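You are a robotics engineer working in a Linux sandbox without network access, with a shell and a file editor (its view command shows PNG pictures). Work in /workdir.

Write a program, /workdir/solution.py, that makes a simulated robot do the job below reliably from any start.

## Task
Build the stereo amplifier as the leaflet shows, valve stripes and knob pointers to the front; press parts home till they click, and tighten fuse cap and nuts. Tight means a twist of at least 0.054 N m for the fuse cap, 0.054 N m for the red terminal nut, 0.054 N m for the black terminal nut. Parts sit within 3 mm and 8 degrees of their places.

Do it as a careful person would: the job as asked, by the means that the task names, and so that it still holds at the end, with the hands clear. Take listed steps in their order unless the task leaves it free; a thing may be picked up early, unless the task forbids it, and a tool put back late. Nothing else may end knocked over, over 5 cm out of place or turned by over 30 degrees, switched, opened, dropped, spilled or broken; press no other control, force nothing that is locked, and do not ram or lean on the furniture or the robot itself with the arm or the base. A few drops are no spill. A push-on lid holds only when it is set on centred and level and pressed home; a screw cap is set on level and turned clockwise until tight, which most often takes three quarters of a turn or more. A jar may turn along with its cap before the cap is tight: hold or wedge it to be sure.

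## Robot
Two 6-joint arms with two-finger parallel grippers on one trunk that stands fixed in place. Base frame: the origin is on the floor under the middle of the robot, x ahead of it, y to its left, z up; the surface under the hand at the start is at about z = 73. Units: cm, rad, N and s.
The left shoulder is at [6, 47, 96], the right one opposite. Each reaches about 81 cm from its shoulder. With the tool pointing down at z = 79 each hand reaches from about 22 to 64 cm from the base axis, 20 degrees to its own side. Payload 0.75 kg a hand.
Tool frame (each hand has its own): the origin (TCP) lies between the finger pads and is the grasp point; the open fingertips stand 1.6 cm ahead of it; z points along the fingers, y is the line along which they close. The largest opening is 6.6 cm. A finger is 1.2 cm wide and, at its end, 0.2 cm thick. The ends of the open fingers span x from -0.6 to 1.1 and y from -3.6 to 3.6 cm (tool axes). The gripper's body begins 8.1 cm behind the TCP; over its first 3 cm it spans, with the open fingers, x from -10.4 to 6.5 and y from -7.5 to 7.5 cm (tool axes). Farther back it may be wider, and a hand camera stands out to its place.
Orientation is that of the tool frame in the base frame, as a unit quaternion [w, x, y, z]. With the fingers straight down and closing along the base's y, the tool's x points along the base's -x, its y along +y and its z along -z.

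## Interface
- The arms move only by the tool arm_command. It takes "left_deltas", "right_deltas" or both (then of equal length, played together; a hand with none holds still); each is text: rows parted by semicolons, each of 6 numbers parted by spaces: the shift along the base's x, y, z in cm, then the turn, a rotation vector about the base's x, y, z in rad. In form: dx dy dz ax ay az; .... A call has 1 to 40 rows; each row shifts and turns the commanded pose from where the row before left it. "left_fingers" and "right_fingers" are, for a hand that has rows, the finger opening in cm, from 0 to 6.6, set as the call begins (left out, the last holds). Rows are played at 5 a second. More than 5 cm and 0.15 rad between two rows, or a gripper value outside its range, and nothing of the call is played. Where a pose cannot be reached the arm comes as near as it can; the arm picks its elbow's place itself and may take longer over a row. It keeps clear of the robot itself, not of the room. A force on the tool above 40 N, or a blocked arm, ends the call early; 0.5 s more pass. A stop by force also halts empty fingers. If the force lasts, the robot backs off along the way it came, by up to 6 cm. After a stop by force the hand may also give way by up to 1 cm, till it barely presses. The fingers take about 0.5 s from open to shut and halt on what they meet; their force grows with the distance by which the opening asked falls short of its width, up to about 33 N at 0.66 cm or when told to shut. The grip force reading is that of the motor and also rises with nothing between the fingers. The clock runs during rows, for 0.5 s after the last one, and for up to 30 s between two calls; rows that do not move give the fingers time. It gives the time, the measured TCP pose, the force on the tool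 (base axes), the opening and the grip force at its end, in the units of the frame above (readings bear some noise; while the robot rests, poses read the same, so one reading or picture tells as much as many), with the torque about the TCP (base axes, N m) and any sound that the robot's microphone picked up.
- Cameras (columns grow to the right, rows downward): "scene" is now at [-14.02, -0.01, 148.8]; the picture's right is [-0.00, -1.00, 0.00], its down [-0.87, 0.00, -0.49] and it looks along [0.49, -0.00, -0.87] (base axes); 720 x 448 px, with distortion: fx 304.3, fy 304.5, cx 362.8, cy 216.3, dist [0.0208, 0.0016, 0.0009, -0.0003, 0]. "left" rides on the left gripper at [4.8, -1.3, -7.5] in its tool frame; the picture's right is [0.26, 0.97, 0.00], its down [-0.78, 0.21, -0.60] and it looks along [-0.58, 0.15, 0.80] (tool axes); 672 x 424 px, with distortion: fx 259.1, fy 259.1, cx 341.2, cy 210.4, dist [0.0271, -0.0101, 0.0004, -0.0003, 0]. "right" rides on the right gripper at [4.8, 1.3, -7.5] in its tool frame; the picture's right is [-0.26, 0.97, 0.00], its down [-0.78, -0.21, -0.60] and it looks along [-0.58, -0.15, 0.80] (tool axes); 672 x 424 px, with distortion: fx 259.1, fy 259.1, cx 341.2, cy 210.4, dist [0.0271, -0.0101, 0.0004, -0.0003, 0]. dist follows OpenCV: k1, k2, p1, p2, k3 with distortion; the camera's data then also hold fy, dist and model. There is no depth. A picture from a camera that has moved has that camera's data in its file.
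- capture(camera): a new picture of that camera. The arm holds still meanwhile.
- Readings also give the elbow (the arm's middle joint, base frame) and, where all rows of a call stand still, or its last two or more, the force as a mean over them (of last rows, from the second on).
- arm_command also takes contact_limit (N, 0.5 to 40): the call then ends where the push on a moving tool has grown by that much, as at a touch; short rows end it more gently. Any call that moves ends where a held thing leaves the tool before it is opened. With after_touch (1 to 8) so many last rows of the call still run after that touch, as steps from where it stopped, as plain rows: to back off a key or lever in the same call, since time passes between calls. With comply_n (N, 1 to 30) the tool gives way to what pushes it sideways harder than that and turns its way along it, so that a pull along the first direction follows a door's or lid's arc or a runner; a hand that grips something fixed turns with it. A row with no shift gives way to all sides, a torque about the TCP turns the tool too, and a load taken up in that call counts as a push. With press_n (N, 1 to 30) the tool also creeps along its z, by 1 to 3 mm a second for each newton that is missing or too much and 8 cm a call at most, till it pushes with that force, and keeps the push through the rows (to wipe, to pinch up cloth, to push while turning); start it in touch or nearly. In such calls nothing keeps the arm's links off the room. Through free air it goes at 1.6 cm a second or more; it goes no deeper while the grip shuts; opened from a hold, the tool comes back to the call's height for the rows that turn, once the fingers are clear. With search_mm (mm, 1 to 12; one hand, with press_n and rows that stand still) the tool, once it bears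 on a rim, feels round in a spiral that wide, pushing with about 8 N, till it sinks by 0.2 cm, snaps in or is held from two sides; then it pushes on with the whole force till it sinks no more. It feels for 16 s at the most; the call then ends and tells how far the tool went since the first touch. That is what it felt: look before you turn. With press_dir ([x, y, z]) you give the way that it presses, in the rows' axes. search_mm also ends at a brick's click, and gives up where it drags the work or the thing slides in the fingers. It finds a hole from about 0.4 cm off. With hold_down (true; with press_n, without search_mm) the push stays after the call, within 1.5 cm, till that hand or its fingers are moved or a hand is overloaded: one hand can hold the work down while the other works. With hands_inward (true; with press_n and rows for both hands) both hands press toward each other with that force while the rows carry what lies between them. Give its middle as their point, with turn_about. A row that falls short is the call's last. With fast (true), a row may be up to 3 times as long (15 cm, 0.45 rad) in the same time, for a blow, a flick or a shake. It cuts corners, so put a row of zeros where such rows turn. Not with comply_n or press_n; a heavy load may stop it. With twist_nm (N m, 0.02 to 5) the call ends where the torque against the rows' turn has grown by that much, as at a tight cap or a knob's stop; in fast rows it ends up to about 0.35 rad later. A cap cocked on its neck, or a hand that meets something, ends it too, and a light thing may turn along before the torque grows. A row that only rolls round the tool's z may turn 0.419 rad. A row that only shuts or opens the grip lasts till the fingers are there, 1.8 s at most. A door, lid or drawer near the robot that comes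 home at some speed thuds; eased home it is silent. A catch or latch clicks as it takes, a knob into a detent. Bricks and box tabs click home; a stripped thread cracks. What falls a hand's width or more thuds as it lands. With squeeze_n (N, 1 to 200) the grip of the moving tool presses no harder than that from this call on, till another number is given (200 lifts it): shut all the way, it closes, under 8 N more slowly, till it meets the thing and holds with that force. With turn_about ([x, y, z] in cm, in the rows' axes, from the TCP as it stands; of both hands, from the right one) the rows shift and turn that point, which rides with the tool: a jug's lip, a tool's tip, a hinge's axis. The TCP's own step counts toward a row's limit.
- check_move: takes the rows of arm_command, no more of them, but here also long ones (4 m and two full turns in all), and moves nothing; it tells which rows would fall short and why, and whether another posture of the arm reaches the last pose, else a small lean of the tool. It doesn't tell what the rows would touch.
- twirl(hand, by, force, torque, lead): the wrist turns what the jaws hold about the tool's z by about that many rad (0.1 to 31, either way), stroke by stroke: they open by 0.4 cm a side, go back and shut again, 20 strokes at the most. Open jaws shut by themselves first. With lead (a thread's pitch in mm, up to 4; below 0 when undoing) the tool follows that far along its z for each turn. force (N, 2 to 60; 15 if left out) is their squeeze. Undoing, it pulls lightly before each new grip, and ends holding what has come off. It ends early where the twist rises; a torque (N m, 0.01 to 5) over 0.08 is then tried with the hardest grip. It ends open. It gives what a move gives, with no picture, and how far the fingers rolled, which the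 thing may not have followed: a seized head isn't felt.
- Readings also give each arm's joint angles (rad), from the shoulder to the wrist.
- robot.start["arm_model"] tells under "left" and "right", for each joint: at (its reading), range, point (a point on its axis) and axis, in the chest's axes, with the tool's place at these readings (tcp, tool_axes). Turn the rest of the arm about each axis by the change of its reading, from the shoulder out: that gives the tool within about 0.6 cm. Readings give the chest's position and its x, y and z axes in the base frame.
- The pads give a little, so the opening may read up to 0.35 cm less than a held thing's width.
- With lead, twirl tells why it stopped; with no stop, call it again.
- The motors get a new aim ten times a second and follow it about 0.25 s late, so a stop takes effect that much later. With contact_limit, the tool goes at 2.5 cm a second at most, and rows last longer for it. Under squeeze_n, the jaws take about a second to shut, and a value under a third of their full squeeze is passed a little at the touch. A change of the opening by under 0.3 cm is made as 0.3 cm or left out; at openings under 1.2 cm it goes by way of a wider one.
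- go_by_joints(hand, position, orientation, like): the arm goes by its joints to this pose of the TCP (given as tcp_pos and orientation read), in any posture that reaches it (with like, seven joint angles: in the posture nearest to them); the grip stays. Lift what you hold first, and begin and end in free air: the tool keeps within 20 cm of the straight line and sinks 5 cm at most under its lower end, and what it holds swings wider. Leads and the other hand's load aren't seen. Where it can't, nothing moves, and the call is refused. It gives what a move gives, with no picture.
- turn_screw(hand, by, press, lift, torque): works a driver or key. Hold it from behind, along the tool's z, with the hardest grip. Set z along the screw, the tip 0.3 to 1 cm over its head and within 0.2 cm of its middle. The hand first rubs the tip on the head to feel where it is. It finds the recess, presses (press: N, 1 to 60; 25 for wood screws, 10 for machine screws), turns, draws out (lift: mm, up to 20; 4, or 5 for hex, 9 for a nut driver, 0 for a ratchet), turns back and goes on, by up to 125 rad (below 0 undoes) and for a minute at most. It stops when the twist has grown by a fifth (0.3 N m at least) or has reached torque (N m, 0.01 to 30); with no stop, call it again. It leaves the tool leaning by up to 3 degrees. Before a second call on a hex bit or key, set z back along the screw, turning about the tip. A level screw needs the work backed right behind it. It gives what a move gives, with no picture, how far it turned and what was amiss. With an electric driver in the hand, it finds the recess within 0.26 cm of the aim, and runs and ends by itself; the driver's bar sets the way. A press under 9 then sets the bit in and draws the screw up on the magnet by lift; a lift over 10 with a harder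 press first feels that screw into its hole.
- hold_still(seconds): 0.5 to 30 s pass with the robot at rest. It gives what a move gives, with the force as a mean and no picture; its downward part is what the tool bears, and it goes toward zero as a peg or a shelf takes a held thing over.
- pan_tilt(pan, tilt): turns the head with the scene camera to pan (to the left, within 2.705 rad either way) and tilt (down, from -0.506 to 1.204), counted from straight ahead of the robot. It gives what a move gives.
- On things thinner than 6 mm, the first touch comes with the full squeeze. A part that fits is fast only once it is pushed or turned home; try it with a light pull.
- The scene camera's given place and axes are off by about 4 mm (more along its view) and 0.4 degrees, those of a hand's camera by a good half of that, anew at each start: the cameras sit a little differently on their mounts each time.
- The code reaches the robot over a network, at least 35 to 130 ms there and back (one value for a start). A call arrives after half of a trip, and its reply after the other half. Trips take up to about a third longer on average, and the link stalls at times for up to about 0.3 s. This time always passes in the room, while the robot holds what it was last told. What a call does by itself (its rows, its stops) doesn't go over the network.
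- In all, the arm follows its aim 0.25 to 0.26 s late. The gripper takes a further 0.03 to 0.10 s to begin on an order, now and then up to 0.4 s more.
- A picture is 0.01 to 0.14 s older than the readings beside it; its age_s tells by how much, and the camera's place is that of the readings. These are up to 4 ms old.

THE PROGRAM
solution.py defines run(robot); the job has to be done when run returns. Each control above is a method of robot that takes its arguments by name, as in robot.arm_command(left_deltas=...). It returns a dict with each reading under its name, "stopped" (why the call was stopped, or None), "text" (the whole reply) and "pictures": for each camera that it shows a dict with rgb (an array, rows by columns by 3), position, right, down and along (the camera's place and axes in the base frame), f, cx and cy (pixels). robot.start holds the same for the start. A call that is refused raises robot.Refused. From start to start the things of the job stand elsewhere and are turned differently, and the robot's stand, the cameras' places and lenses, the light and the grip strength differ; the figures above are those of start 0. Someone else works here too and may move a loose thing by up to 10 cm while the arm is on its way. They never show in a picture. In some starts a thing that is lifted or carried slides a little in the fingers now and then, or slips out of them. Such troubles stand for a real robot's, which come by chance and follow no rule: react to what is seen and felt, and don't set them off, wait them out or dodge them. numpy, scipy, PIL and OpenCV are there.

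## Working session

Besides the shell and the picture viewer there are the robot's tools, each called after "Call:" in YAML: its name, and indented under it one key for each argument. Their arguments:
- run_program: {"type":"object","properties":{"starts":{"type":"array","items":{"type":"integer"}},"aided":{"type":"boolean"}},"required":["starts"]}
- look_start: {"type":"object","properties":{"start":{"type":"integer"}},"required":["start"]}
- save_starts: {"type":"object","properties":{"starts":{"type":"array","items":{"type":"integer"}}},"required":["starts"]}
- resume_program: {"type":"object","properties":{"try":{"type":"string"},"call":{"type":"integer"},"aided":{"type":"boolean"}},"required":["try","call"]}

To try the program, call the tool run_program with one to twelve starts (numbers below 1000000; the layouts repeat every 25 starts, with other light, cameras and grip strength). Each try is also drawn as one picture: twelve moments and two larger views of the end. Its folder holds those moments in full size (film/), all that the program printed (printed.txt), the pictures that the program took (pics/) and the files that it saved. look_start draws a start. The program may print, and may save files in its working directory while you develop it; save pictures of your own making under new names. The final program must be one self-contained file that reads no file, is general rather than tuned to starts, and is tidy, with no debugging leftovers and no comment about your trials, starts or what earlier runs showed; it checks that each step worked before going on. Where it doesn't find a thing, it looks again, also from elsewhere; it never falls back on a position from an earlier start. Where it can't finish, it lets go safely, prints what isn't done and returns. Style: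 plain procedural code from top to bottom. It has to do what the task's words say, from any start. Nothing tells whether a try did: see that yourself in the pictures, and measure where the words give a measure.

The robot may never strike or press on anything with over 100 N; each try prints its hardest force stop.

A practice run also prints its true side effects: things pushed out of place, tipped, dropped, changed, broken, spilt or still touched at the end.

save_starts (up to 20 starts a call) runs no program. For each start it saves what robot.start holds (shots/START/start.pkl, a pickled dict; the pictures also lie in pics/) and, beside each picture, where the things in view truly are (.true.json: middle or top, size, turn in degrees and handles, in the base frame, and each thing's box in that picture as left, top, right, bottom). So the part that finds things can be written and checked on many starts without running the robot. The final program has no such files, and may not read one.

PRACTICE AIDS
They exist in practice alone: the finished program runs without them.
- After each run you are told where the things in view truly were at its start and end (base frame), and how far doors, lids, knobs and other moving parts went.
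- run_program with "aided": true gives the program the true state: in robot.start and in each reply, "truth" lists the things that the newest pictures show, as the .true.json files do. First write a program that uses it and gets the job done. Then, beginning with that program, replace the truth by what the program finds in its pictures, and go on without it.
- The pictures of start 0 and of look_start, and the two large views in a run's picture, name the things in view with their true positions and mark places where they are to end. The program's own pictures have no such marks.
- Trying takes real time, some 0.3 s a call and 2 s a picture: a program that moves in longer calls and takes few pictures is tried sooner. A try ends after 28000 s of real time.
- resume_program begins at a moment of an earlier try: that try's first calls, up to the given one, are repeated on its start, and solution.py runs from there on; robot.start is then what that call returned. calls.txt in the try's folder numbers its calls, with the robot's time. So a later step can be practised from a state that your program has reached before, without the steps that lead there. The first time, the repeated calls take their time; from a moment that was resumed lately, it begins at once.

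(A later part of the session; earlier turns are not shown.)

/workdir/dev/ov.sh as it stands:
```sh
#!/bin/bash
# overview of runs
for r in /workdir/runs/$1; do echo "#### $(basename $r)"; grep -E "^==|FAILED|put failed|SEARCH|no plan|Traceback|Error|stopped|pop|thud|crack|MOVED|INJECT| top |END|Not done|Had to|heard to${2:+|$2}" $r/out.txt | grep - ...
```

```bash
cd /workdir && cat solution.py && ls src dev && wc -l src/* && dev/ov.sh '035_*' | head -60
```

```text
import sys; sys.path.insert(0,'/workdir/dev'); import e; e.ONLY[:]={41:[0,1,2,11,12],29:[7,11,12],33:[8,11,12]}.get(e.start_no(),[11,12]); run=e.run
dev:
D.pkl
L.py
P.pkl
__pycache__
arm.py
arm2.py
arm3.py
arm4.py
att.py
ba.py
build.py
cache
ch.py
cl.py
close.py
crops.py
crops2.py
dims.py
e.py
fd.py
ft.py
hf.py
hist.py
jt.py
k.py
kin0.py
kin1.py
kin2.py
ky.py
ky2.py
ld.py
main14.py
main16.py
main19.py
mc.py
mc2.py
mcv.py
mon.sh
o.sh
old.py
out012.txt
ov.sh
p.sh
pl.py
plant.py
pt.py
pv.py
pw.py
realign.py
s.sh
sc.py
se.py
show.py
slim.py
src_021
src_029
src_031
src_033
src_c5
st.py
sub.py
sv.py
t.py
tr.py
vf.py
vy.py
x.py
y.py

src:
00_head.py
10_geometry.py
20_camera.py
30_solids.py
40_bench.py
42_parts.py
45_gripper.py
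50_arms.py
52_paths.py
55_locate.py
56_fit.py
58_find.py
59_survey.py
60_plan.py
62_inspect.py
65_handle.py
67_screw.py
80_job.py
     8 src/00_head.py
   105 src/10_geometry.py
    54 src/20_camera.py
   237 src/30_solids.py
    69 src/40_bench.py
   146 src/42_parts.py
    46 src/45_gripper.py
   213 src/50_arms.py
   149 src/52_paths.py
   226 src/55_locate.py
   126 src/56_fit.py
   148 src/58_find.py
    62 src/59_survey.py
   155 src/60_plan.py
   103 src/62_inspect.py
   333 src/65_handle.py
    45 src/67_screw.py
   110 src/80_job.py
  2335 total
#### 035_start29
91 SEARCH 29  [22.  56.1] missing [] 
cartridgefuse@91 fusecap@91 pilotlamp@91 redterminal@91 blackterminal@91 pointerknob@91 pointerknob@91 
outputtransformer@91 [111] ['stopped in row 3 (right hand): the force on the tool passed its limit at 40 N  [113] ['stopped in row 4 (right hand): the force on the tool passed its limit at 40 N  [115] ['stopped in row 4 (right hand): the arm was blocked 116 put failed [177] ['stopped in row 3 (right hand): the force on the tool passed its limit at 40 N  [179] ['stopped in row 4 (right hand): the arm was blocked 
outputtransformer@263 smoothingcapacitor@263 smoothingcapacitor@263 
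smalldriver@263 328 top left -15.00 [342] MOVED small driver valve [45.7, 5.1, 82.4] 6 -> [45.7, 5.3, 82.3] 2 
smalldriver@358 427 top right -15.00 [444] MOVED small driver valve [45.6, -5.5, 82.4] 5 -> [45.8, -5.3, 82.3] 1 
valveshield@457 valveshield@457 outputvalve@457 rectifiervalve@457 
outputvalve@457 END 458 t 818.7 cpu 68 

#### 035_start33
91 SEARCH 28  [22.  56.1] missing [] 
cartridgefuse@91 fusecap@91 pilotlamp@91 redterminal@91 blackterminal@91 pointerknob@91 pointerknob@91 outputtransformer@91 
outputtransformer@91 [113] ['stopped in row 4 (left hand): the arm was blocked [114] ['stopped in row 8 (left hand): the force on the tool passed its limit at 40 N  [115] ['stopped in row 5 (left hand): the arm was blocked [117] MOVED output valve [55.7, 39.0, 78.9] 0 -> [55.4, 39.1, 79.0] 3 [117] ['stopped in row 5 (left hand): the arm was blocked [118] MOVED output valve [55.4, 39.1, 79.0] 3 -> [55.0, 39.2, 79.1] 10 [118] ['stopped in row 7 (left hand): the force on the tool passed its limit at 40 N  118 put failed [120] ['stopped in row 5 (left hand): the force on the tool passed its limit at 40 N  [121] MOVED output valve [55.0, 39.2, 79.1] 10 -> [54.8, 39.2, 79.2] 13 [121] ['stopped in row 7 (left hand): the force on the tool passed its limit at 40 N  [122] ['stopped in row 5 (left hand): the force on the tool passed its limit at 40 N  [124] MOVED output valve [52.9, 61.1, 74.5] 91 -> [52.8, 63.5, 74.1] 92 [124] ['stopped in row 4 (left hand): the force on the tool passed its limit at 40 N  [125] ['stopped in row 7 (left hand): the force on the tool passed its limit at 40 N  [127] ['stopped in row 6 (left hand): the arm was blocked [128] ['stopped in row 7 (left hand): the force on the tool passed its limit at 40 N  [129] ['stopped in row 4 (left hand): the force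 on the tool passed its limit at 40 N  [130] ['stopped in row 7 (left hand): the arm was blocked [131] ['stopped in row 6 (left hand): the arm was blocked [134] ['stopped in row 3 (left hand): the force on the tool passed its limit at 40 N  [136] ['stopped in row 3 (left hand): the force on the tool passed its limit at 40 N  
smoothingcapacitor@220 smoothingcapacitor@220 smalldriver@220 smalldriver@291 valveshield@379 valveshield@379 outputvalve@379 rectifiervalve@379 
outputvalve@379 END 380 t 712.1 cpu 55 

#### 035_start41
89 SEARCH 27  [22.  56.1] missing [] 
cartridgefuse@89 
fusecap@156 [231] MOVED fuse cap [32.0, 10.0, 81.9] 0 -> [32.0, 10.0, 81.6] 0 
pilotlamp@254 redterminal@311 blackterminal@311 pointerknob@311 pointerknob@311 outputtransformer@311 outputtransformer@311 smoothingcapacitor@311 smoothingcapacitor@311 
smalldriver@311 407 top left 0.00 [419] MOVED small driver valve [35.7, 15.0, 82.4] 6 -> [35.8, 15.2, 82.3] 2 
smalldriver@434 valveshield@496 valveshield@496 outputvalve@496 rectifiervalve@496 
outputvalve@496 END 497 t 922.3 cpu 65 

#### 035_start42
86 SEARCH 26  [22.  56.1] missing [] 
cartridgefuse@86 fusecap@86 pilotlamp@86 redterminal@86 blackterminal@86 pointerknob@86 pointerknob@86 outputtransformer@86 outputtransformer@86 smoothingcapacitor@86 smoothingcapacitor@86 smalldriver@86 smalldriver@153 valveshield@216 valveshield@216 outputvalve@216 rectifiervalve@216 
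outputvalve@216 END 217 t 441.2 cpu 37 

#### 035_start57
90 SEARCH 28  [22.  56.1] missing [] 
cartridgefuse@90 fusecap@90 pilotlamp@90 redterminal@90 blackterminal@90 pointerknob@90 pointerknob@90 outputtransformer@90 outputtransformer@90 smoothingcapacitor@90 smoothingcapacitor@90 
smalldriver@90 [105] MOVED valve shield [53.0, -22.4, 75.4] 90 -> [53.3, -22.1, 75.4] 90 [105] MOVED smoothing capacitor [53.9, 30.9, 75.5] 90 -> [54.1, 31.1, 75.5] 90 151 top left -15.00 [161] MOVED small driver valve [50.7, 5.1, 82.4] 5 -> [50.8, 5.3, 82.3] 0 
smalldriver@172 valveshield@249 valveshield@249 outputvalve@249 rectifiervalve@249 
outputvalve@249 END 250 t 480.4 cpu 39 

#### 035_start62
89 SEARCH 28  [22.  56.1] missing [] 
cartridgefuse@89 fusecap@89 pilotlamp@89 redterminal@89 blackterminal@89 pointerknob@89 pointerknob@89 outputtransformer@89 outputtransformer@89 smoothingcapacitor@89 smoothingcapacitor@89 
smalldriver@89 [107] MOVED valve shield [39.3, -4.3, 75.4] 90 -> [39.3, -4.7, 75.4] 90 [107] MOVED smoothing capacitor [44.0, 20.1, 75.5] 90 -> [44.3, 20.2, 75.5] 90 158 top left -25.00 [171] MOVED small driver valve [50.7, 5.0, 82.4] 6 -> [50.7, 5.4, 82.3] 3 
smalldriver@183 valveshield@240 valveshield@240 outputvalve@240 rectifiervalve@240 
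outputvalve@240 END 241 t 460.0 cpu 35 
```

```bash
cd /workdir && cat src/50*.py src/52*.py
```

```text
# ---------------------------------------------------------------------------
# Driving the arms. The joints sag and trail their aims by their friction, and
# their readings are off by amounts that are estimated from pictures of the bench.
# ---------------------------------------------------------------------------

WORLD = {}
ARMS = {}
# For each joint, in rad or rad per N m: sag under weight, friction, its growth with weight, give under a push.
SAG = np.array([0, 2.3, 1.9, 6, 6, 0]) * 1e-3
FRICTION = np.array([2.3, 7.5, 6, 2.2, 3.6, 2.8]) * 1e-3
LOAD_FRICTION = np.array([0, 1.1, 0.5, 2, 2.5, 0]) * 1e-3
GIVE = np.array([4.5, 4.5, 5, 18, 18, 30]) * 1e-3
# Joint offsets, camera mount (shift, turn) and arm base (shift, turn).
ERROR_SPREAD = np.repeat([0.015, 0.06, 0.2, 0.004, 1.5, 0.012], 3)
TOUCH = 5.5
STILL = np.zeros(6)
NEIGHBOURS = np.mgrid[-4:5, -4:5, -4:5].reshape(3, -1).T


def read_joints(reply, hand):
    """Joint angles, sharpened by the finer readings of the tool and the elbow."""
    q = np.delete(np.array(reply[hand + "_joint angles"], float), 2)
    tool, points, axes = arm_chain(hand, q)
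    elbow = np.cross(axes, points[2] - points) * (np.arange(6) < 2)[:, None]
    slopes = np.vstack([np.cross(axes, tool[:3, 3] - points).T, elbow.T, 10 * np.eye(6)])
    misses = np.r_[reply[hand + "_tcp_pos"] - tool[:3, 3], reply[hand + "_elbow"] - points[2], np.zeros(6)]
    return q + np.linalg.lstsq(slopes, misses, rcond=None)[0]


def note_readings(reply):
    for hand, arm in ARMS.items():
        arm.update(q=read_joints(reply, hand), opening=reply[hand + "_opening"],
                   force=np.array(reply[hand + "_force"], float))
    note_sounds(reply)


def note_sounds(reply):
    for line in reply["text"].splitlines():
        if line.startswith("heard"):
            WORLD["clicks"] += line.count("snap") + line.count("click") - line.count("pop")


def usual_slack(hand, q):
    """The leads of the aim at which each joint begins to turn back, and to turn on."""
    tool, points, axes = arm_chain(hand, q)
    weights = ((7.8, 0.35 * points[0] + 0.65 * points[2], 1), (10.9, (points[2] + points[3]) / 2, 2),
               (11.0, points[3] + 8.6 * tool[:3, 2], 4))
    load = sum(np.sum(np.cross(middle - points, -Z * weight / 100) * axes, 1) * (np.arange(6) <= last)
               for weight, middle, last in weights)
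    return np.outer((-1, 1), FRICTION + LOAD_FRICTION * np.abs(load)) - SAG * load


def set_up_arms(robot):
    WORLD.clear()
    WORLD.update(robot=robot, parts=[], unseen=[], clicks=0)
    for hand in SIDE:
        q = read_joints(robot.start, hand)
        mount = inverse(tool_pose(hand, q)) @ stated_camera_pose(robot.start["pictures"][hand])
        slack = usual_slack(hand, q)
        ARMS[hand] = {"aim": q + slack.mean(0), "slack": slack, "heading": np.zeros(6), "stated mount": mount,
                      "errors": np.zeros(18), "doubt": np.diag(ERROR_SPREAD ** 2), "sightings": [],
                      "local error": np.eye(4), "load": None, "droop": 0}
    note_readings(robot.start)


def base_error(hand):
    arm = ARMS[hand]
    shift, turn = arm["errors"][12:15], arm["errors"][15:]
    return arm["local error"] @ frame(shoulder(hand) + shift, rot(turn)) @ frame(-shoulder(hand))


def true_tool(hand, q=None):
    """Where the tool truly is at the given, or else the present, joint readings."""
    arm = ARMS[hand]
    return base_error(hand) @ tool_pose(hand, (arm["q"] if q is None else q) + arm["errors"][:6])


def camera_mount(hand):
    return nudged(ARMS[hand]["stated mount"], ARMS[hand]["errors"][6:12])


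def clear_of_deck(hand, q):
    """Whether the robot, which goes by its readings alone, will find its hand clear of its own deck."""
    angles = q.reshape(-1, 6) * np.where([1, 0, 0, 1, 0, 1], -SIDE[hand], 1)
    if not len(angles):
        return np.zeros(q.shape[:-1], bool)
    upper = Rotation.from_euler("ZY", angles[:, :2])
    lower = upper * Rotation.from_euler("Y", angles[:, 2:3] - np.pi / 2)
    wrist = shoulder(hand) + upper.apply(UPPER_ARM) + lower.apply(FOREARM * X)
    turn = (lower * Rotation.from_euler("XYX", angles[:, 3:])).as_matrix() @ FLANGE_TO_TOOL
    points = wrist[:, ::2, None] + turn[:, ::2] @ (HAND_BODY[:, :3] + WRIST_TO_TCP * Z).T
    gaps = np.linalg.norm((points - DECK_EDGE[:, None]).clip(0), axis=1) - HAND_BODY[:, 3]
    return (gaps.min(1) > 0.4).reshape(q.shape[:-1])


def joints_for(hand, poses, margin=0.05):
    """The joint readings at which the tool truly has each pose; NaN where it is out of reach."""
    q = inverse_kinematics(hand, inverse(base_error(hand)) @ poses, ARMS[hand]["errors"][:6], margin)
    return np.where(clear_of_deck(hand, np.nan_to_num(q))[..., None], q, np.nan)


def point_slopes(hand, point):
    """How a point of the tool moves with each joint."""
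    tool, points, axes = arm_chain(hand, ARMS[hand]["q"] + ARMS[hand]["errors"][:6])
    return np.cross(axes, apply(tool, point) - points)


def command(hand, rows, fingers=None, **options):
    if fingers is not None:
        options[hand + "_fingers"] = float(np.clip(fingers, 0, WIDE_OPEN))
    text = "; ".join(" ".join("%.5f" % value for value in row) for row in rows)
    reply = WORLD["robot"].arm_command(**{hand + "_deltas": text}, **options)
    note_readings(reply)
    reply["cut short"] = bool(reply["stopped"]) or "out of reach" in reply["text"]
    if reply["cut short"]:
        slack = usual_slack(hand, ARMS[hand]["q"])
        ARMS[hand].update(aim=ARMS[hand]["q"] + slack.mean(0), slack=slack, heading=np.zeros(6))
    return reply


def play(hand, aims, pace=1.0, rest=0, **options):
    """Sends the arm's aim through the given joint angles, then lets it rest for some rows."""
    arm = ARMS[hand]
    rows, pose = [], tool_pose(hand, arm["aim"])
    for aim in aims:
        step = difference(tool_pose(hand, aim), pose)
        count = 1 + int(max(np.linalg.norm(step[:3]) / 4, np.linalg.norm(step[3:]) / 0.135,
                            np.abs(aim - arm["aim"]).max() / 0.22) / pace)
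        while True:
            poses = [pose] + [tool_pose(hand, q) for q in np.linspace(arm["aim"], aim, count + 1)[1:]]
            steps = np.array([difference(b, a) for a, b in zip(poses, poses[1:])])
            if np.all(np.linalg.norm(steps.reshape(-1, 2, 3), axis=2) < (4.8, 0.145)):
                break
            count += 1
        rows += list(steps)
        arm["aim"], pose = aim, poses[-1]
    rows += [STILL] * rest
    for first in range(0, len(rows), 40):
        reply = command(hand, rows[first:first + 40], **options)
        if reply["cut short"]:
            break
    return reply


def drive(hand, path, **options):
    """Moves through joint readings, with each aim set ahead by the joints' slack and the droop under a load."""
    arm = ARMS[hand]
    aims, before, heading = [], arm["q"], arm["heading"]
    for q in path:
        heading = np.where(np.abs(q - before) > 0.002, np.sign(q - before), heading)
        slack = usual_slack(hand, q)
        slack[0, 1] -= arm["droop"]
        aims.append(q + slack.mean(0) + heading * np.ptp(slack, axis=0) / 2)
        before = q
    reply = play(hand, aims, **options)
    if not reply["cut short"]:
        miss = (path[-1] - arm["q"]) * (options.get("rest", 0) > 0 and abs(bearing(hand)) < 9 and not strained(hand))
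        play_share = 0.7 * miss.clip(-0.012, 0.012)
        arm.update(slack=slack + play_share, aim=arm["aim"] - miss + play_share, heading=heading)
    return reply


def learn_slack(hand, before):
    """In free air, a joint that has just moved is at one end of its slack, and none is beyond it."""
    arm = ARMS[hand]
    moved, lead = arm["q"] - before, arm["aim"] - arm["q"]
    for j in range(6):
        end = int(lead[j] > arm["slack"][:, j].mean())
        way, surplus = 2 * end - 1, lead[j] - arm["slack"][end, j]
        if moved[j] * way > 0.0015 or surplus * way > 0:
            arm["slack"][slice(None) if way == arm["heading"][j] else end, j] += surplus
        if moved[j] * way > 0.0015:
            arm["heading"][j] = way


def shift_aim(hand, shifts):
    """Shifts the aim by the given steps. Tells whether they were played."""
    aim = inverse_kinematics(hand, shifted(tool_pose(hand, ARMS[hand]["aim"]), np.sum(shifts, 0)), 0, -0.15)
    if np.isnan(aim[0]) or command(hand, [np.r_[shift, 0, 0, 0] for shift in shifts] + [STILL])["cut short"]:
        return False
    ARMS[hand]["aim"] = aim
    return True


def shift_to(hand, point, target):
    """Brings a point of the tool to a place nearby. The aim is only shifted, as turns are played coarsely."""
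    arm = ARMS[hand]
    tool, points, axes = arm_chain(hand, arm["aim"])
    per_shift = np.linalg.inv(np.hstack([np.cross(axes, tool[:3, 3] - points), axes]))[:3]
    slopes = point_slopes(hand, point)
    miss = target - apply(true_tool(hand), point)
    shift, before = miss, arm["q"]
    for step in (0.3, 0.1, 0.04, 0.015):
        shifts = shift + step * NEIGHBOURS
        lead = arm["aim"] - arm["q"] + shifts @ per_shift
        left = (miss - (lead - lead.clip(*arm["slack"])) @ slopes) * (1, 1, 0.3)
        shift = shifts[np.argmin(np.sum(left ** 2 + 0.004 * (shifts - miss) ** 2, 1))]
    count = 1 + int(np.linalg.norm(shift) / 0.7)
    played = shift_aim(hand, [shift / count] * count)
    if played and -TOUCH - 2.5 < bearing(hand) < TOUCH:
        learn_slack(hand, before)
    return played


def strained(hand):
    return np.linalg.norm(ARMS[hand]["force"]) > 29


def bearing(hand):
    """How hard the tool bears down, in N, going by the shoulder's torque. Friction adds a little."""
    _, points, axes = arm_chain(hand, ARMS[hand]["q"])
    lever = np.cross(axes[1], points[3] - points[1])
    return lever @ ARMS[hand]["force"] / lever[2]
# ---------------------------------------------------------------------------
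# Paths that keep clear of the bench, the parts and the other arm.
# ---------------------------------------------------------------------------

def arm_balls(hand, q, opening, loaded=True):
    """Balls that fill a hand, its forearm and what it holds."""
    arm = ARMS[hand]
    tool, points, _ = arm_chain(hand, q + arm["errors"][:6])
    balls = [moved_balls(tool, SHUT_HAND + opening * HAND_SPREAD),
             np.column_stack([np.linspace(points[3], points[2], 6)[1:], np.full(5, 4.5)])]
    if loaded and arm["load"]:
        part = arm["load"]
        radius = np.linalg.norm(part["model"]["half"][0, :2]) if part["symmetry"] == 2 else part["radius"]
        heights = np.linspace(part["foot"] + 0.6 * radius, part["top"] - 0.6 * radius, 5)
        balls.append(moved_balls(tool @ part["pose"], np.array([(0, 0, z, radius) for z in heights])))
    return moved_balls(base_error(hand), np.vstack(balls))


def arm_model(hand):
    balls = arm_balls(hand, ARMS[hand]["q"], ARMS[hand]["opening"])
    return joined([solid(BALL, b[:3], [b[3] + 1.3] * 3, SHINY, weight=0) for b in balls if b[3] > 0.4])


def all_obstacles(hand):
    return joined([obstacles(ARMS[hand]["load"]), arm_model(OTHER[hand])] + WORLD["unseen"])


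def rising(hand, q, height):
    """Joint readings that lift the tool straight up, or about the shoulder where that is out of reach."""
    path, count = [q], int(np.ceil(height / 2))
    for _ in range(count):
        pose = true_tool(hand, path[-1])
        lifted = joints_for(hand, shifted(pose, Z * height / count))
        if np.isnan(lifted[0]):
            lifted = path[-1].copy()
            lifted[1] -= height / count / np.linalg.norm(pose[:3, 3] - shoulder(hand))
        path.append(lifted)
    return path


def way_to(hand, start, goal, opening, model):
    """Joint readings that lead up, across and down to the goal with as much room as its ends allow, or None."""
    ups, downs = rising(hand, start, 16), rising(hand, goal, 16)
    own = [room(model, np.array([arm_balls(hand, q, opening) for q in path]), 3) for path in (ups, downs)]
    usable = [np.minimum.accumulate(r.min(1)) > min(r[0].min(), 0.5) - 0.15 for r in own]
    most = np.min([r[some].max(0) for r, some in zip(own, usable)], 0) - 0.15
    for i, j in sorted(itertools.product((0, 1, 2, 4, 6, 8), repeat=2), key=sum):
        count = 2 + int(np.abs(ups[i] - downs[j]) @ (50, 40, 30, 15, 15, 10) / 3)
        needed = most.clip(-0.6, min(2.5, 0.15 * count))
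        if usable[0][i] and usable[1][j] and np.all(np.minimum(own[0][i], own[1][j]) > needed):
            across = np.linspace(ups[i], downs[j], count)
            balls = np.array([arm_balls(hand, q, opening) for q in across])
            if np.all(room(model, balls, 3) > needed) and clear_of_deck(hand, across[1:]).all():
                return ups[1:i + 1] + downs[j::-1]
    return None


def any_way_to(hand, goal, opening):
    """A way to the goal, if need be by a place of retreat from either end; or None."""
    start, model = ARMS[hand]["q"], all_obstacles(hand)
    path = way_to(hand, start, goal, opening, model)
    retreats = [home_joints(hand)]
    for tool in (true_tool(hand), true_tool(hand, goal)):
        retreats += [joints_for(hand, shifted(tool, 6 * way + Z)) for way in (-tool[:3, 2], X, -X, Y, -Y)]
    for q in retreats:
        if not path and np.isfinite(q[0]) and room(model, arm_balls(hand, q, opening), 2).min() > 1:
            first = way_to(hand, start, q, opening, model)
            second = first and way_to(hand, q, goal, opening, model)
            path = second and first + second
    return path


def home_joints(hand):
    return inverse_kinematics(hand, frame((26, 38 * SIDE[hand], 105), DOWN), 0, 0)


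def travel(hand, goal, fingers=None):
    """Takes the arm to the given joint readings. Tells whether it got there."""
    arm = ARMS[hand]
    if np.isnan(goal[0]):
        return False
    if np.abs(goal - arm["q"]).max() > 0.3:
        arm["local error"] = np.eye(4)
    for _ in range(3):
        path = any_way_to(hand, goal, max(arm["opening"], fingers or 0))
        if not path:
            return False
        if drive(hand, path, fingers=fingers, rest=2)["stopped"]:
            lift(hand, 3.0)
            if arm["load"] and not grips(hand, arm["load"]):
                return False
        if np.linalg.norm(difference(true_tool(hand, goal), true_tool(hand)) * np.repeat([1, 12], 3)) < 2:
            return True
    return False


def go_home(hand):
    return np.abs(ARMS[hand]["q"] - home_joints(hand)).max() < 0.1 or travel(hand, home_joints(hand))


def make_way(hand):
    """Gets the other arm out of a hand's way."""
    return go_home(OTHER[hand]) or (go_home(hand) and go_home(OTHER[hand]))


def lift(hand, height, **options):
    return drive(hand, rising(hand, ARMS[hand]["q"], height)[1:], pace=0.25, **options)


def height_over(hand, point, goal):
    return apply(true_tool(hand), point)[2] - apply(goal, point)[2]


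def offset_from(hand, point, goal):
    return (apply(true_tool(hand), point) - apply(goal, point)) * (1, 1, 0)


def way_up(tool):
    """The shift for each cm of height by which open fingers pass a part between them, also where they stand aslant."""
    across = tool[:3, 1] * (abs(tool[2, 1]) > 0.1)
    return (Z - across[2] * across) / (1 - across[2] ** 2)


def lower(hand, point, goal):
    """Lowers a point of the tool to its place in a goal pose, correcting sideways on the way down."""
    way = way_up(goal)
    for _ in range(30):
        height = height_over(hand, point, goal)
        if height < 0.08 or bearing(hand) > TOUCH + 2 or strained(hand):
            break
        centred = np.linalg.norm(offset_from(hand, point, shifted(goal, height * way))) < min(0.06 + 0.2 * height, 0.2)
        step = np.clip(0.45 * height, 0.2, 0.8) if centred else 0.05
        if not shift_to(hand, point, apply(goal, point) + max(height - step, 0) * way):
            break


def draw_up(hand, point, height, pull=18):
    """Raises a point of the tool, pulling no harder than given. Tells whether it came free."""
    start = true_tool(hand)
    way = Z if ARMS[hand]["load"] else way_up(start)
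    for k in range(30):
        risen = height_over(hand, point, start)
        if risen > height or bearing(hand) < -pull:
            return risen > height
        centred = np.linalg.norm(offset_from(hand, point, shifted(start, risen * way))) < 0.25
        step = 0.3 + 0.6 * max(risen, 0) * centred
        if not shift_to(hand, point, apply(start, point) + max(risen + step, 0.2 * k) * way):
            return not lift(hand, height - risen + 0.3)["stopped"]
    return False
```

```bash
cd /workdir && cat src/60*.py src/65*.py
```

```text
# ---------------------------------------------------------------------------
# Choosing grasps. A part that no hand can take straight to its seat is set down
# on the way, turned or within the other hand's reach, and taken anew.
# ---------------------------------------------------------------------------

PITCHES = np.radians([0, 180] + [side * angle for side in (1, -1)
                                 for angle in (15, 25, 35, 45, 53, 60, 68, 90, 115, 127, 135, 150)])
# Gaps between an open finger and the part, and how unwelcome each is.
FINGER_GAPS = ((0.55, 0.0), (0.3, 1.0))
TRANSFER_COST = 3.0


def pinch_point(part):
    """The point of the tool at which it pinches a part."""
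    return FINGERTIP - Z * min(0.1 + 0.3 * part["radius"], 0.7)


def grasp_table(rows, point):
    """From rows of height, turn, width and cost: the tool's poses in a part's frame, by row and spin."""
    tools = [[frame(height * Z, rot(spin * Z) @ turn @ DOWN) for spin in SPINS] for height, turn, _, _ in rows]
    return {"tool": np.array(tools) @ frame(-point),
            "width": np.array([row[2] for row in rows]), "cost": np.array([row[3] for row in rows])}


def grasps(part):
    """The ways to take a part: by its sides, or for want of room by its ends."""
    rows = [(height, rot(pitch * Y), 2 * part["radius"], 0.8 * rank)
            for rank, height in enumerate(part["grips"]) for pitch in PITCHES]
    length = part["top"] - part["foot"]
    if part["symmetry"] == 2:
        shallow = [(height, turn, width, cost + 1.5) for height, turn, width, cost in rows]
        ends = [(part["top"] / 2, rot(spin * Z) @ rot(side * np.pi / 2 * X), part["top"], 6.0)
                for spin in SPINS[:6] for side in (-1, 1)]
        return joined([grasp_table(rows, pinch_point(part)), grasp_table(shallow, FINGERTIP + 0.9 * Z)]
                      + [grasp_table(ends, FINGERTIP + (x, 0, 0.5)) for x in (-1.3, 0, 1.3)])
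    if length < WIDE_OPEN - 0.7:
        rows += [(part["top"] - length / 2, rot(side * np.pi / 2 * X), length, 4.0) for side in (-1, 1)]
    return grasp_table(rows, pinch_point(part))


def posture_cost(q):
    cost = 2.0 * np.exp(-np.minimum(q - JOINT_LOW, JOINT_HIGH - q) / 0.22).sum(-1)
    return np.nan_to_num(cost + 0.03 * np.abs(q[..., 5]) + 0.1 * np.abs(q[..., 3]), nan=np.inf)


def overload(tools):
    """For each hand, by how many N m a transformer at each tool pose is more than its shoulder lifts with ease."""
    reaches = [[np.linalg.norm((points - shoulder(hand))[..., :2], axis=-1) for hand in SIDE]
               for points in (tools[..., :3, 3] - WRIST_TO_TCP * tools[..., :3, 2], tools[..., :3, 3])]
    return (np.tensordot((0.22, 0.065), reaches, 1) - 15).clip(0)


def hand_room(model, tools, openings):
    balls = SHUT_HAND + np.minimum(openings, WIDE_OPEN)[:, None, None] * HAND_SPREAD
    return room(model, moved_balls(tools, balls), 1.0).min(-1, initial=1.0)


def grasp_costs(part, pose, table, model, rise=2.0, roll=0.05, gaps=FINGER_GAPS):
    """For each hand and grasp, how awkward it is; infinite if it is out of reach or the hand has no room."""
    tools = pose @ table["tool"]
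    costs = np.full((2,) + tools.shape[:2], np.inf, np.float32)
    worth = (np.abs(tools[..., 2, 1]) < roll) & (tools[..., 2, 2] < -0.3) & np.isfinite(table["cost"])[:, None]
    if part["symmetry"] == 2:
        worth &= np.arange(len(SPINS)) % 6 == 0
        model = joined([model, placed(chosen(part["model"], part["model"]["form"] != BOX), pose)])
    for k, hand in enumerate(SIDE):
        low, high = (joints_for(hand, frame(z * Z) @ tools[worth], 0.1) for z in (0, rise))
        costs[k][worth] = (posture_cost(low) + posture_cost(high)) / 2
    worth &= np.isfinite(costs).any(0)
    tools, rows = tools[worth], np.nonzero(worth)[0]
    crowding = np.inf
    for gap, extra in gaps:
        spare = hand_room(model, tools, table["width"][rows] + 2 * gap)
        crowding = np.minimum(crowding, np.where(spare > -0.05, extra + 3 * np.exp(-spare.clip(-0.1) / 0.2), np.inf))
    costs[:, worth] += crowding + table["cost"][rows] + 1.5 * (1 + tools[:, 2, 2]) + 8 * tools[:, 2, 1] ** 2
    return costs


def above_mat(model):
    return chosen(model, model["centre"][:, 2] > TABLE_HEIGHT + 1.05)


def free_spots(part, model):
    """Well spread places on the mat, in the bench's frame, where there is room for a part."""
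    edge = 1.5 + part["top"] / 2
    spots = np.mgrid[MAT_X[0] + edge:4, MAT_Y[0] + edge:MAT_Y[1] - edge].reshape(2, -1).T
    points = apply(WORLD["bench"], np.column_stack([spots, np.full(len(spots), MAT_LEVEL + 0.8)]))
    spare = room(above_mat(model), np.column_stack([points, np.full(len(points), part["radius"])]), 6)
    spare -= 0.005 * np.abs(points[:, 1])
    found = []
    while spare.max() > 0.8 and len(found) < 16:
        found.append(spots[np.argmax(spare)])
        spare[np.linalg.norm(spots - found[-1], axis=1) < 5.5] = 0
    return found


def resting_places(part, model, lying):
    """Free places to lay a part down in, or to stand it in; if it is on its head, also that way up."""
    model = above_mat(model)
    if lying:
        places = [on_bench((x, y, MAT_LEVEL + part["radius"]), rot(yaw * Z) @ rot(np.pi / 2 * Y))
                  @ frame(-part["top"] / 2 * Z) for x, y in free_spots(part, model) for yaw in SPINS[::2]]
        body = np.array([(0, side * part["radius"], z, 0.5) for side in (-1, 0, 1)
                         for z in np.linspace(part["foot"], part["top"], 5)])
        return [pose for pose in places if room(model, moved_balls(pose, body), 1).min() > 0]
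    holes = [on_bench(hole) for name, hole in RACK_HOLES if name == part["name"]]
    if holes or part["foot"] < -0.1:
        return [pose for pose in holes if vacant(pose, part)]
    stands = [np.eye(4)] + [frame(part["top"] * Z, DOWN)] * bool(part_pose(part)[2, 2] < -0.9)
    return [on_bench((x, y, MAT_LEVEL)) @ stand for x, y in free_spots(part, model) for stand in stands]


def ways_round(costs, count):
    """For each grasp, its least cost over so many equal turns of the part about its axis."""
    return np.tile(costs.reshape(*costs.shape[:2], count, -1).min(2), count)


def plan_transfer(part, seat, model):
    """The first move on the best way to a seat: its hand, its grasp and where it puts the part; or None.
    Without a seat, the part is just moved aside. Grasps like those that have failed are shunned."""
    table, count = grasps(part), part["symmetry"]
    here = grasp_costs(part, part["pose"], table, model, roll=0.55)
    if np.isinf(here.min()):
        return None
    tools = shifted(part["pose"], -middle_of(part)) @ table["tool"]
    if part["name"] == "output transformer":
        here += 8 * overload(part["pose"] @ table["tool"])
    for dislike, tool in enumerate(part["tried"], 1):
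        here += dislike * np.exp(-np.sum((tools - tool) ** 2 * (3, 3, 3, 0.5), (-1, -2)))
    direct = [] if seat is None else [(seat, grasp_costs(part, seat, table, model, part["rise"] + 1.5))]
    onward = ways_round(direct[0][1], count) if direct else np.zeros_like(here)
    usual = (table["cost"] <= 0.8 * (part["top"] < 3)) | (here.min((0, 2)) < here.min() + 0.7)
    usual |= bool(direct) & (onward.min((0, 2)) < onward.min() + 0.7)
    at_rest = dict(table, cost=np.where(usual, table["cost"], np.inf))
    options, rests = direct, []
    for lying in (False, True):
        best = min([(here + ways_round(costs, count)).min() for _, costs in options], default=np.inf)
        if best < here.min() + onward.min() + TRANSFER_COST + (2 * lying if count == 2 else 6 * lying):
            break
        for pose in resting_places(part, model if direct else obstacles(), lying):
            costs = grasp_costs(part, pose, at_rest, model, gaps=FINGER_GAPS[:1]) + 0.5 * lying
            rests += [(pose @ turned(SPINS[k], Z), np.roll(costs, -k, 2))
                      for k in range(0, len(SPINS) // count, 6 if count == 2 else 2)]
        for _ in range(2):
            options = direct + [(pose, costs + TRANSFER_COST + (costs + onward).min()) for pose, costs in rests]
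            onward = ways_round(np.min([onward] + [costs for _, costs in options], 0), count)
    totals = [(here + ways_round(costs, count)).min() for _, costs in options]
    if np.isinf(min(totals, default=np.inf)):
        return None
    place, costs = options[np.argmin(totals)]
    k, row, spin = np.unravel_index(np.argmin(here + ways_round(costs, count)), here.shape)
    turns = np.arange(0, len(SPINS), len(SPINS) // count)
    turn = turns[np.argmin(costs[k, row, (spin + turns) % len(SPINS)])]
    return {"hand": list(SIDE)[k], "grasp": table["tool"][row, spin], "width": table["width"][row],
            "place": place @ turned(SPINS[turn], Z)}
# ---------------------------------------------------------------------------
# Taking, placing and pressing parts.
# ---------------------------------------------------------------------------

# The tries to get a keyed part in, in degrees: how far it is turned beforehand, and its spins on the rim.
TO_AND_FRO = (0, 4, 8, 12, 0, -4, -8, -12, 0)
KEYED_TRIES = ((0, [0]), (0, TO_AND_FRO), (6, [0]), (-12, [0]), (6, TO_AND_FRO))
PLAIN_TRIES = ((0, [0]),) * 4
# The pushes, in N, with which a part is pressed home.
PUSHES = (8, 14, 19, 23, 26, 29, 31)


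def loose_opening(part, tool):
    """The widest opening around a part for which the fingers have room."""
    if part["width"] > 5:
        openings = np.linspace(WIDE_OPEN, part["width"] + 0.6, 3)
    else:
        openings = part["width"] + np.array([1.5, 1.1, 0.85, 0.6])
    spare = hand_room(obstacles(part), np.array([tool] * len(openings)), openings)
    return openings[np.argmax(np.minimum(spare + 0.2, (openings - part["width"]) / 2))]


def grips(hand, part):
    return -0.45 < ARMS[hand]["opening"] - part["width"] < 0.35 and ARMS[hand]["opening"] > 0.25


def clearing_height(part, tool):
    """How far a tool must rise for its fingertips to be above a part, and for the hand to have some room."""
    top = height_span(placed(part["model"], part_pose(part)))[1]
    heights = max(top - apply(tool, FINGERTIP)[2], 0) + np.arange(0.9, 6.5, 0.5)
    spare = hand_room(obstacles(part), np.array([shifted(tool, z * way_up(tool)) for z in heights]),
                      np.full(len(heights), part["width"] + 1))
    return heights[np.argmax(np.minimum(spare, 0.6) - 0.02 * heights)]


def joints_over(hand, tool, height):
    """Joint readings for the given height over a tool pose, or for as much of it as is within reach."""
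    heights = np.linspace(height, 0.3 * height, 12)
    q = joints_for(hand, np.array([shifted(tool, z * way_up(tool)) for z in heights]), 0.02)
    return q[np.argmax(np.isfinite(q[:, 0]))]


def come_down(hand, goal, height):
    """Brings the tool straight down until it is the given height over a goal pose."""
    heights = np.linspace(true_tool(hand)[2, 3] - goal[2, 3], height, 3)[1:]
    path = joints_for(hand, np.array([shifted(goal, z * Z) for z in heights]), 0)
    return np.isfinite(path).all() and not drive(hand, list(path), pace=0.3, rest=2)["cut short"]


def reach_round(part, hand, grasp):
    """Brings the open fingers round a part, after a last look that it is still there. Tells whether they are."""
    goal, point = part["pose"] @ grasp, pinch_point(part)
    above = joints_over(hand, goal, max(clearing_height(part, goal), 2.2))
    if not (make_way(hand) and travel(hand, above, loose_opening(part, goal))):
        return False
    views = [take_view(hand)]
    pose, match = refit(part, views, np.array([0.15, 0.15, 0.03, 0.003, 0.003, 0.03]))
    log("before", part, pose, views, match)
    if match < 0.25:
        return False
    part["pose"], goal = pose, pose @ grasp
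    lower(hand, point, goal)
    log("hover", hand, point, goal, bearing(hand))
    if np.linalg.norm(offset_from(hand, point, goal)) < 0.3 and height_over(hand, point, goal) < 0.4:
        return True
    draw_up(hand, point, clearing_height(part, true_tool(hand)))
    return False


def let_go(part, hand):
    part.update(pose=part_pose(part), hand=None)
    ARMS[hand].update(load=None, droop=0)
    command(hand, [STILL] * 3, fingers=max(loose_opening(part, true_tool(hand)), ARMS[hand]["opening"] + 0.6))
    draw_up(hand, pinch_point(part), clearing_height(part, true_tool(hand)))


def pick_up(part, hand, grasp):
    """Takes a part and lifts it. Tells whether the hand holds it."""
    if not reach_round(part, hand, grasp):
        return False
    point, rim = pinch_point(part), rim_height(part, part["pose"])
    miss = apply(inverse(true_tool(hand)) @ part["pose"] @ grasp, point) - point
    command(hand, [STILL] * 4, fingers=0, squeeze_n=200)
    log("grip", miss, ARMS[hand]["opening"])
    if grips(hand, part):
        part.update(pose=shifted(inverse(grasp), miss * (1, 0, 1)), hand=hand, match=0)
        ARMS[hand]["load"] = part
        if draw_up(hand, apply(part["pose"], part["foot"] * Z), rim + 0.4, 30 if part["fast"] else 18):
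            part["fast"] = False
            lifted = rising(hand, ARMS[hand]["q"], 3.0)[-1]
            lift(hand, 3.0, rest=1)
            ARMS[hand]["droop"] = np.clip(ARMS[hand]["q"][1] - lifted[1], 0, 0.07)
            if grips(hand, part):
                return True
        relax(hand)
    let_go(part, hand)
    return False


def relax(hand):
    """Takes all push off the tool."""
    play(hand, [ARMS[hand]["q"] + ARMS[hand]["slack"].mean(0)], pace=0.2, rest=1)


def push_down(hand, point, goal, force):
    """Aims the joints so that a point of the tool, kept over its place in a goal pose, pushes straight down.
    Tells whether that was played to its end."""
    arm = ARMS[hand]
    q = joints_for(hand, shifted(goal, Z * height_over(hand, point, goal)), -0.1)
    lead = arm["slack"].mean(0) - GIVE * point_slopes(hand, point)[:, 2] * force / 100
    lead[1] += np.ptp(arm["slack"][:, 1]) / 2
    return not play(hand, [(arm["q"] if np.isnan(q[0]) else q) + lead], pace=0.2, rest=1)["cut short"]


def sink(hand, point, goal):
    """Lowers a point of the tool straight down till it bears on something. Gives its height over a goal pose."""
    start, height = true_tool(hand), height_over(hand, point, goal)
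    for _ in range(30):
        played = shift_aim(hand, [-0.4 * offset_from(hand, point, start) - (0.2 if height < 2 else 0.4) * Z])
        before, height = height, height_over(hand, point, goal)
        log("sink", hand, point, goal, bearing(hand))
        if not played or height < -0.5 or bearing(hand) > TOUCH + 20 * max(before - height, 0):
            break
    return height


def grope(hand):
    """Feels round for a hole. As that leaves the arm's aim unknown, it is then set anew where the arm stands."""
    arm, robot = ARMS[hand], WORLD["robot"]
    command(hand, [STILL] * 5, press_n=6, press_dir=[0, 0, -1], search_mm=5)
    arm["aim"] = arm["q"] + arm["slack"].mean(0)
    pose = tool_pose(hand, arm["aim"])
    orientation = np.roll(Rotation.from_matrix(pose[:3, :3]).as_quat(), 1)
    if np.all((JOINT_LOW < arm["aim"]) & (arm["aim"] < JOINT_HIGH)):
        with contextlib.suppress(robot.Refused):
            note_readings(robot.go_by_joints(hand=hand, position=pose[:3, 3].tolist(), orientation=orientation.tolist(),
                                             like=np.insert(arm["aim"], 2, 0).tolist()))


def feel_in(part, point, goal, spins):
    """Lowers a held part. Where it bears on a rim, it is tried at the given spins, and then feels round for its hole.
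    Tells whether it went in."""
    hand, level, rim = part["hand"], entry_level(part), np.inf
    place = goal @ part["pose"]
    while level < sink(hand, point, goal) < rim - 0.4:
        rim, held = height_over(hand, point, goal), part["pose"]
        pushes = [(spin, 5 if spin else 7) for spin in np.radians(spins)] + [(0, 11)] * (part["fastening"] == "click")
        for spin, force in pushes:
            push_down(hand, point, place @ turned(spin, Z) @ inverse(held), force)
            log("push", hand, point, goal, bearing(hand))
            if height_over(hand, point, goal) < max(rim - 0.3, level):
                part["pose"] = held @ turned(-spin, Z)
                break
        else:
            if not part["slides"]:
                return False
            grope(hand)
            log("feel", hand, point, goal, bearing(hand))
        spins = [0]
    return height_over(hand, point, goal) <= level


def press_home(hand, point, goal, clicks, forces, heights, leeway):
    """Pushes harder and harder until more than so many clicks have been heard, and leans against any slipping.
    Gives up where the tool is not between the given heights over a goal pose, or has slipped too far aside."""
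    aim = goal
    for force in forces:
        played = push_down(hand, point, aim, force)
        aside = offset_from(hand, point, goal)
        log("push", hand, point, goal, bearing(hand))
        if (WORLD["clicks"] > clicks or not played or np.linalg.norm(ARMS[hand]["force"]) > 34
                or not heights[0] < height_over(hand, point, goal) < heights[1] or np.linalg.norm(aside) > leeway):
            break
        aim = shifted(aim, -0.6 * aside)


def misfit(part, place):
    """How far a part is off a place sideways and upward, and by what angle. A squat part's lean is seen roughly."""
    pose, ways = inverse(place) @ part_pose(part), part["symmetry"]
    lean = max(np.arccos(np.clip(pose[2, 2], -1, 1)) - 0.06 * (part["top"] < 2.2), 0)
    spin = np.angle(complex(*pose[:2, 0]) ** ways) / ways if ways <= 2 else 0
    return np.array([np.hypot(*pose[:2, 3]), pose[2, 3], np.hypot(lean, spin)])


def entry_level(part):
    """A part that is lower than this over its seat has gone in."""
    return min(part["proud"] + 0.38, (part["proud"] + part["rise"]) / 2)


def stands_in(part, place):
    return np.all(misfit(part, place) < (0.35, entry_level(part), 0.2))


def placeable(part, places):
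    """For each place, whether a held part can be set down there as it now sits in the fingers."""
    tools = np.array(places) @ inverse(part["pose"])
    spare = hand_room(obstacles(part), tools, np.full(len(tools), part["width"] + 0.3))
    return np.isfinite(joints_for(part["hand"], tools, 0.02)[:, 0]) & (spare > -0.2)


def take_aim(part, anchor, place, hands):
    """Looks how a held part sits in the fingers. Gives its foot as a point of the tool, the tool's goal,
    if need be with the part a little turned or tilted, and whether the part is seen and the hand can get there."""
    seen = measure_in_hand(part, [take_view(hand) for hand in hands])
    places = [WORLD[anchor] @ place @ turned(spin, Z) @ turned(tilt, part["pose"][1, :3])
              for tilt in (0, 0.035, -0.035, 0.07, -0.07)
              for spin in ((0, 0.1, -0.1, 0.2, -0.2) if part["symmetry"] > 2 else (0,))]
    possible = placeable(part, places)
    goal = places[np.argmax(possible)] @ inverse(part["pose"])
    return apply(part["pose"], part["foot"] * Z), goal, seen and possible.any()


def insert(part, anchor, place, hands, spins):
    """Brings a held part from just over a hole into it, and presses it home where it clicks. Tells whether it is in."""
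    hand, clicks = part["hand"], WORLD["clicks"]
    latches = anchor == "chassis" and part["fastening"] == "click"
    point, goal, possible = take_aim(part, anchor, place, hands)
    if not possible:
        return False
    lower(hand, point, shifted(goal, part["rise"] * Z))
    log("hover", hand, point, goal, bearing(hand))
    felt = feel_in(part, point, goal, spins)
    for press in (latches, latches, False):
        push_down(hand, point, true_tool(hand), 0)
        point, goal, possible = take_aim(part, anchor, place, hands)
        part["fast"] = WORLD["clicks"] > clicks
        entered = stands_in(part, shifted(WORLD[anchor] @ place, 0.25 * felt * Z)) or (felt and not latches)
        log("misfit", misfit(part, WORLD[anchor] @ place), felt, entered, part["fast"])
        if part["fast"] or not (entered and press and possible):
            return part["fast"] or entered
        heights = height_over(hand, point, goal) - 0.5, part["rise"] - 0.1
        leeway = 0.15 + 0.04 * math.dist(point, pinch_point(part))
        press_home(hand, point, goal, clicks, PUSHES[:part["pushes"]], heights, leeway)
        felt = False


def put(part, place):
    """Sets a held part in a place. Tells whether it is there."""
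    hand, rim = part["hand"], rim_height(part, place)
    anchor = "chassis" if place[2, 3] > WORLD["chassis"][2, 3] and rim else "bench"
    place, hands = inverse(WORLD[anchor]) @ place, [hand]
    point, goal, possible = take_aim(part, anchor, place, hands)
    if not (travel(hand, joints_over(hand, goal, rim + 2.0)) and grips(hand, part)):
        return False
    hands += [OTHER[hand]] * bool(rim and watch(part))
    for turn, spins in KEYED_TRIES if part["symmetry"] == 1 and anchor == "chassis" else PLAIN_TRIES:
        part["pose"] = part["pose"] @ turned(np.radians(turn), Z)
        point, goal, possible = take_aim(part, anchor, place, hands)
        if not (grips(hand, part) and possible and come_down(hand, goal, rim + 1)):
            break
        if not rim:
            lower(hand, point, shifted(goal, 0.3 * Z))
            sink(hand, point, goal)
            relax(hand)
            return height_over(hand, point, goal) < 0.8
        if insert(part, anchor, place, hands, spins):
            return True
        draw_up(hand, point, rim + 1.8 - misfit(part, WORLD[anchor] @ place)[1])
    return False


def put_away(part, origin):
    """Puts a held part back where it came from, or else down wherever the hand can."""
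    model, turn = obstacles(part), frame(turn=part_pose(part)[:3, :3])
    places = [origin] + [pose @ turned(spin, Z) for lying in (False, True)
                         for pose in resting_places(part, model, lying)
                         for spin in SPINS[::6 if part["symmetry"] == 2 else 1]
                         if abs((pose @ turned(spin, Z) @ inverse(part["pose"]))[2, 1]) < 0.3]
    places += [frame(on_bench((x, y, MAT_LEVEL - height_span(placed(part["model"], turn))[0]))[:3, 3]) @ turn
               for x, y in free_spots(part, model)]
    for place in np.array(places)[placeable(part, places)][:9:4]:
        part["match"] = 0
        if not grips(part["hand"], part) or put(part, place):
            break
    let_go(part, part["hand"])


def transfer(part, move):
    """Carries out a planned move. Tells whether the part got to its place."""
    origin, part["width"], place, chassis = part["pose"], move["width"], move["place"], WORLD["chassis"]
    part["tried"].append(shifted(origin @ move["grasp"], -middle_of(part)))
    log("plan", move)
    if not pick_up(part, move["hand"], move["grasp"]):
        return False
    if not put(part, WORLD["chassis"] @ inverse(chassis) @ place if place[2, 3] > chassis[2, 3] else place):
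        log("put failed")
        put_away(part, origin)
        return False
    let_go(part, move["hand"])
    part["tried"].clear()
    return True


def touch(part, spot, opening):
    """Sets the fingertips of a hand on a spot on top of a part. Gives that hand, if one can, and its pose there."""
    table = grasp_table([(0, rot(pitch * Y), opening, 6 - 6 * np.cos(pitch)) for pitch in PITCHES], FINGERTIP)
    costs = grasp_costs(dict(part, symmetry=1), frame(spot), table, obstacles(part), gaps=((0, 0),))
    k, row, spin = np.unravel_index(np.argmin(costs), costs.shape)
    hand, goal = list(SIDE)[k], frame(spot) @ table["tool"][row, spin]
    if np.isinf(costs.min()) or not (make_way(hand) and travel(hand, joints_over(hand, goal, 2.0), opening)):
        return None, None
    log("top", hand, np.degrees(PITCHES[row]))
    take_view(hand)
    lower(hand, FINGERTIP, shifted(goal, 0.3 * Z))
    sink(hand, FINGERTIP, goal)
    return hand, goal


def press_on_top(part, seat):
    """Presses a part that stands in its seat down with the fingertips: till it clicks, or just to settle it."""
    top, clicks = apply(part["pose"], part["top"] * Z), WORLD["clicks"]
    hand, goal = touch(part, top, 0.85 * part["radius"])
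    if not hand:
        return
    goal = shifted(goal, apply(on_chassis(seat), part["top"] * Z) - top)
    press_home(hand, FINGERTIP, goal, clicks, PUSHES[:2] if part["fast"] else PUSHES, (-0.9, np.inf),
               0.3 + 0.06 * part["top"])
    relax(hand)
    draw_up(hand, FINGERTIP, 1.5)
    part["fast"] |= WORLD["clicks"] > clicks


def roll_out(part):
    """With the fingertips on it, draws a part a little away from what hems it in."""
    middle = middle_of(part)
    ways = part["radius"] * np.array([rot(spin * Z) @ X for spin in SPINS])
    way = ways[np.argmax(room(above_mat(obstacles(part)), np.insert(middle + ways, 3, 0, 1), 8))]
    top = np.r_[middle[:2], height_span(placed(part["model"], part["pose"]))[1]]
    hand, _ = touch(part, top - 0.35 * way, 0)
    if hand:
        for share in (0.1, 0.6, 1.1):
            shift_aim(hand, [(top + share * way - apply(true_tool(hand), FINGERTIP)) * (0.5, 0.5, 0)] * 2)
        draw_up(hand, FINGERTIP, 2.0)
```

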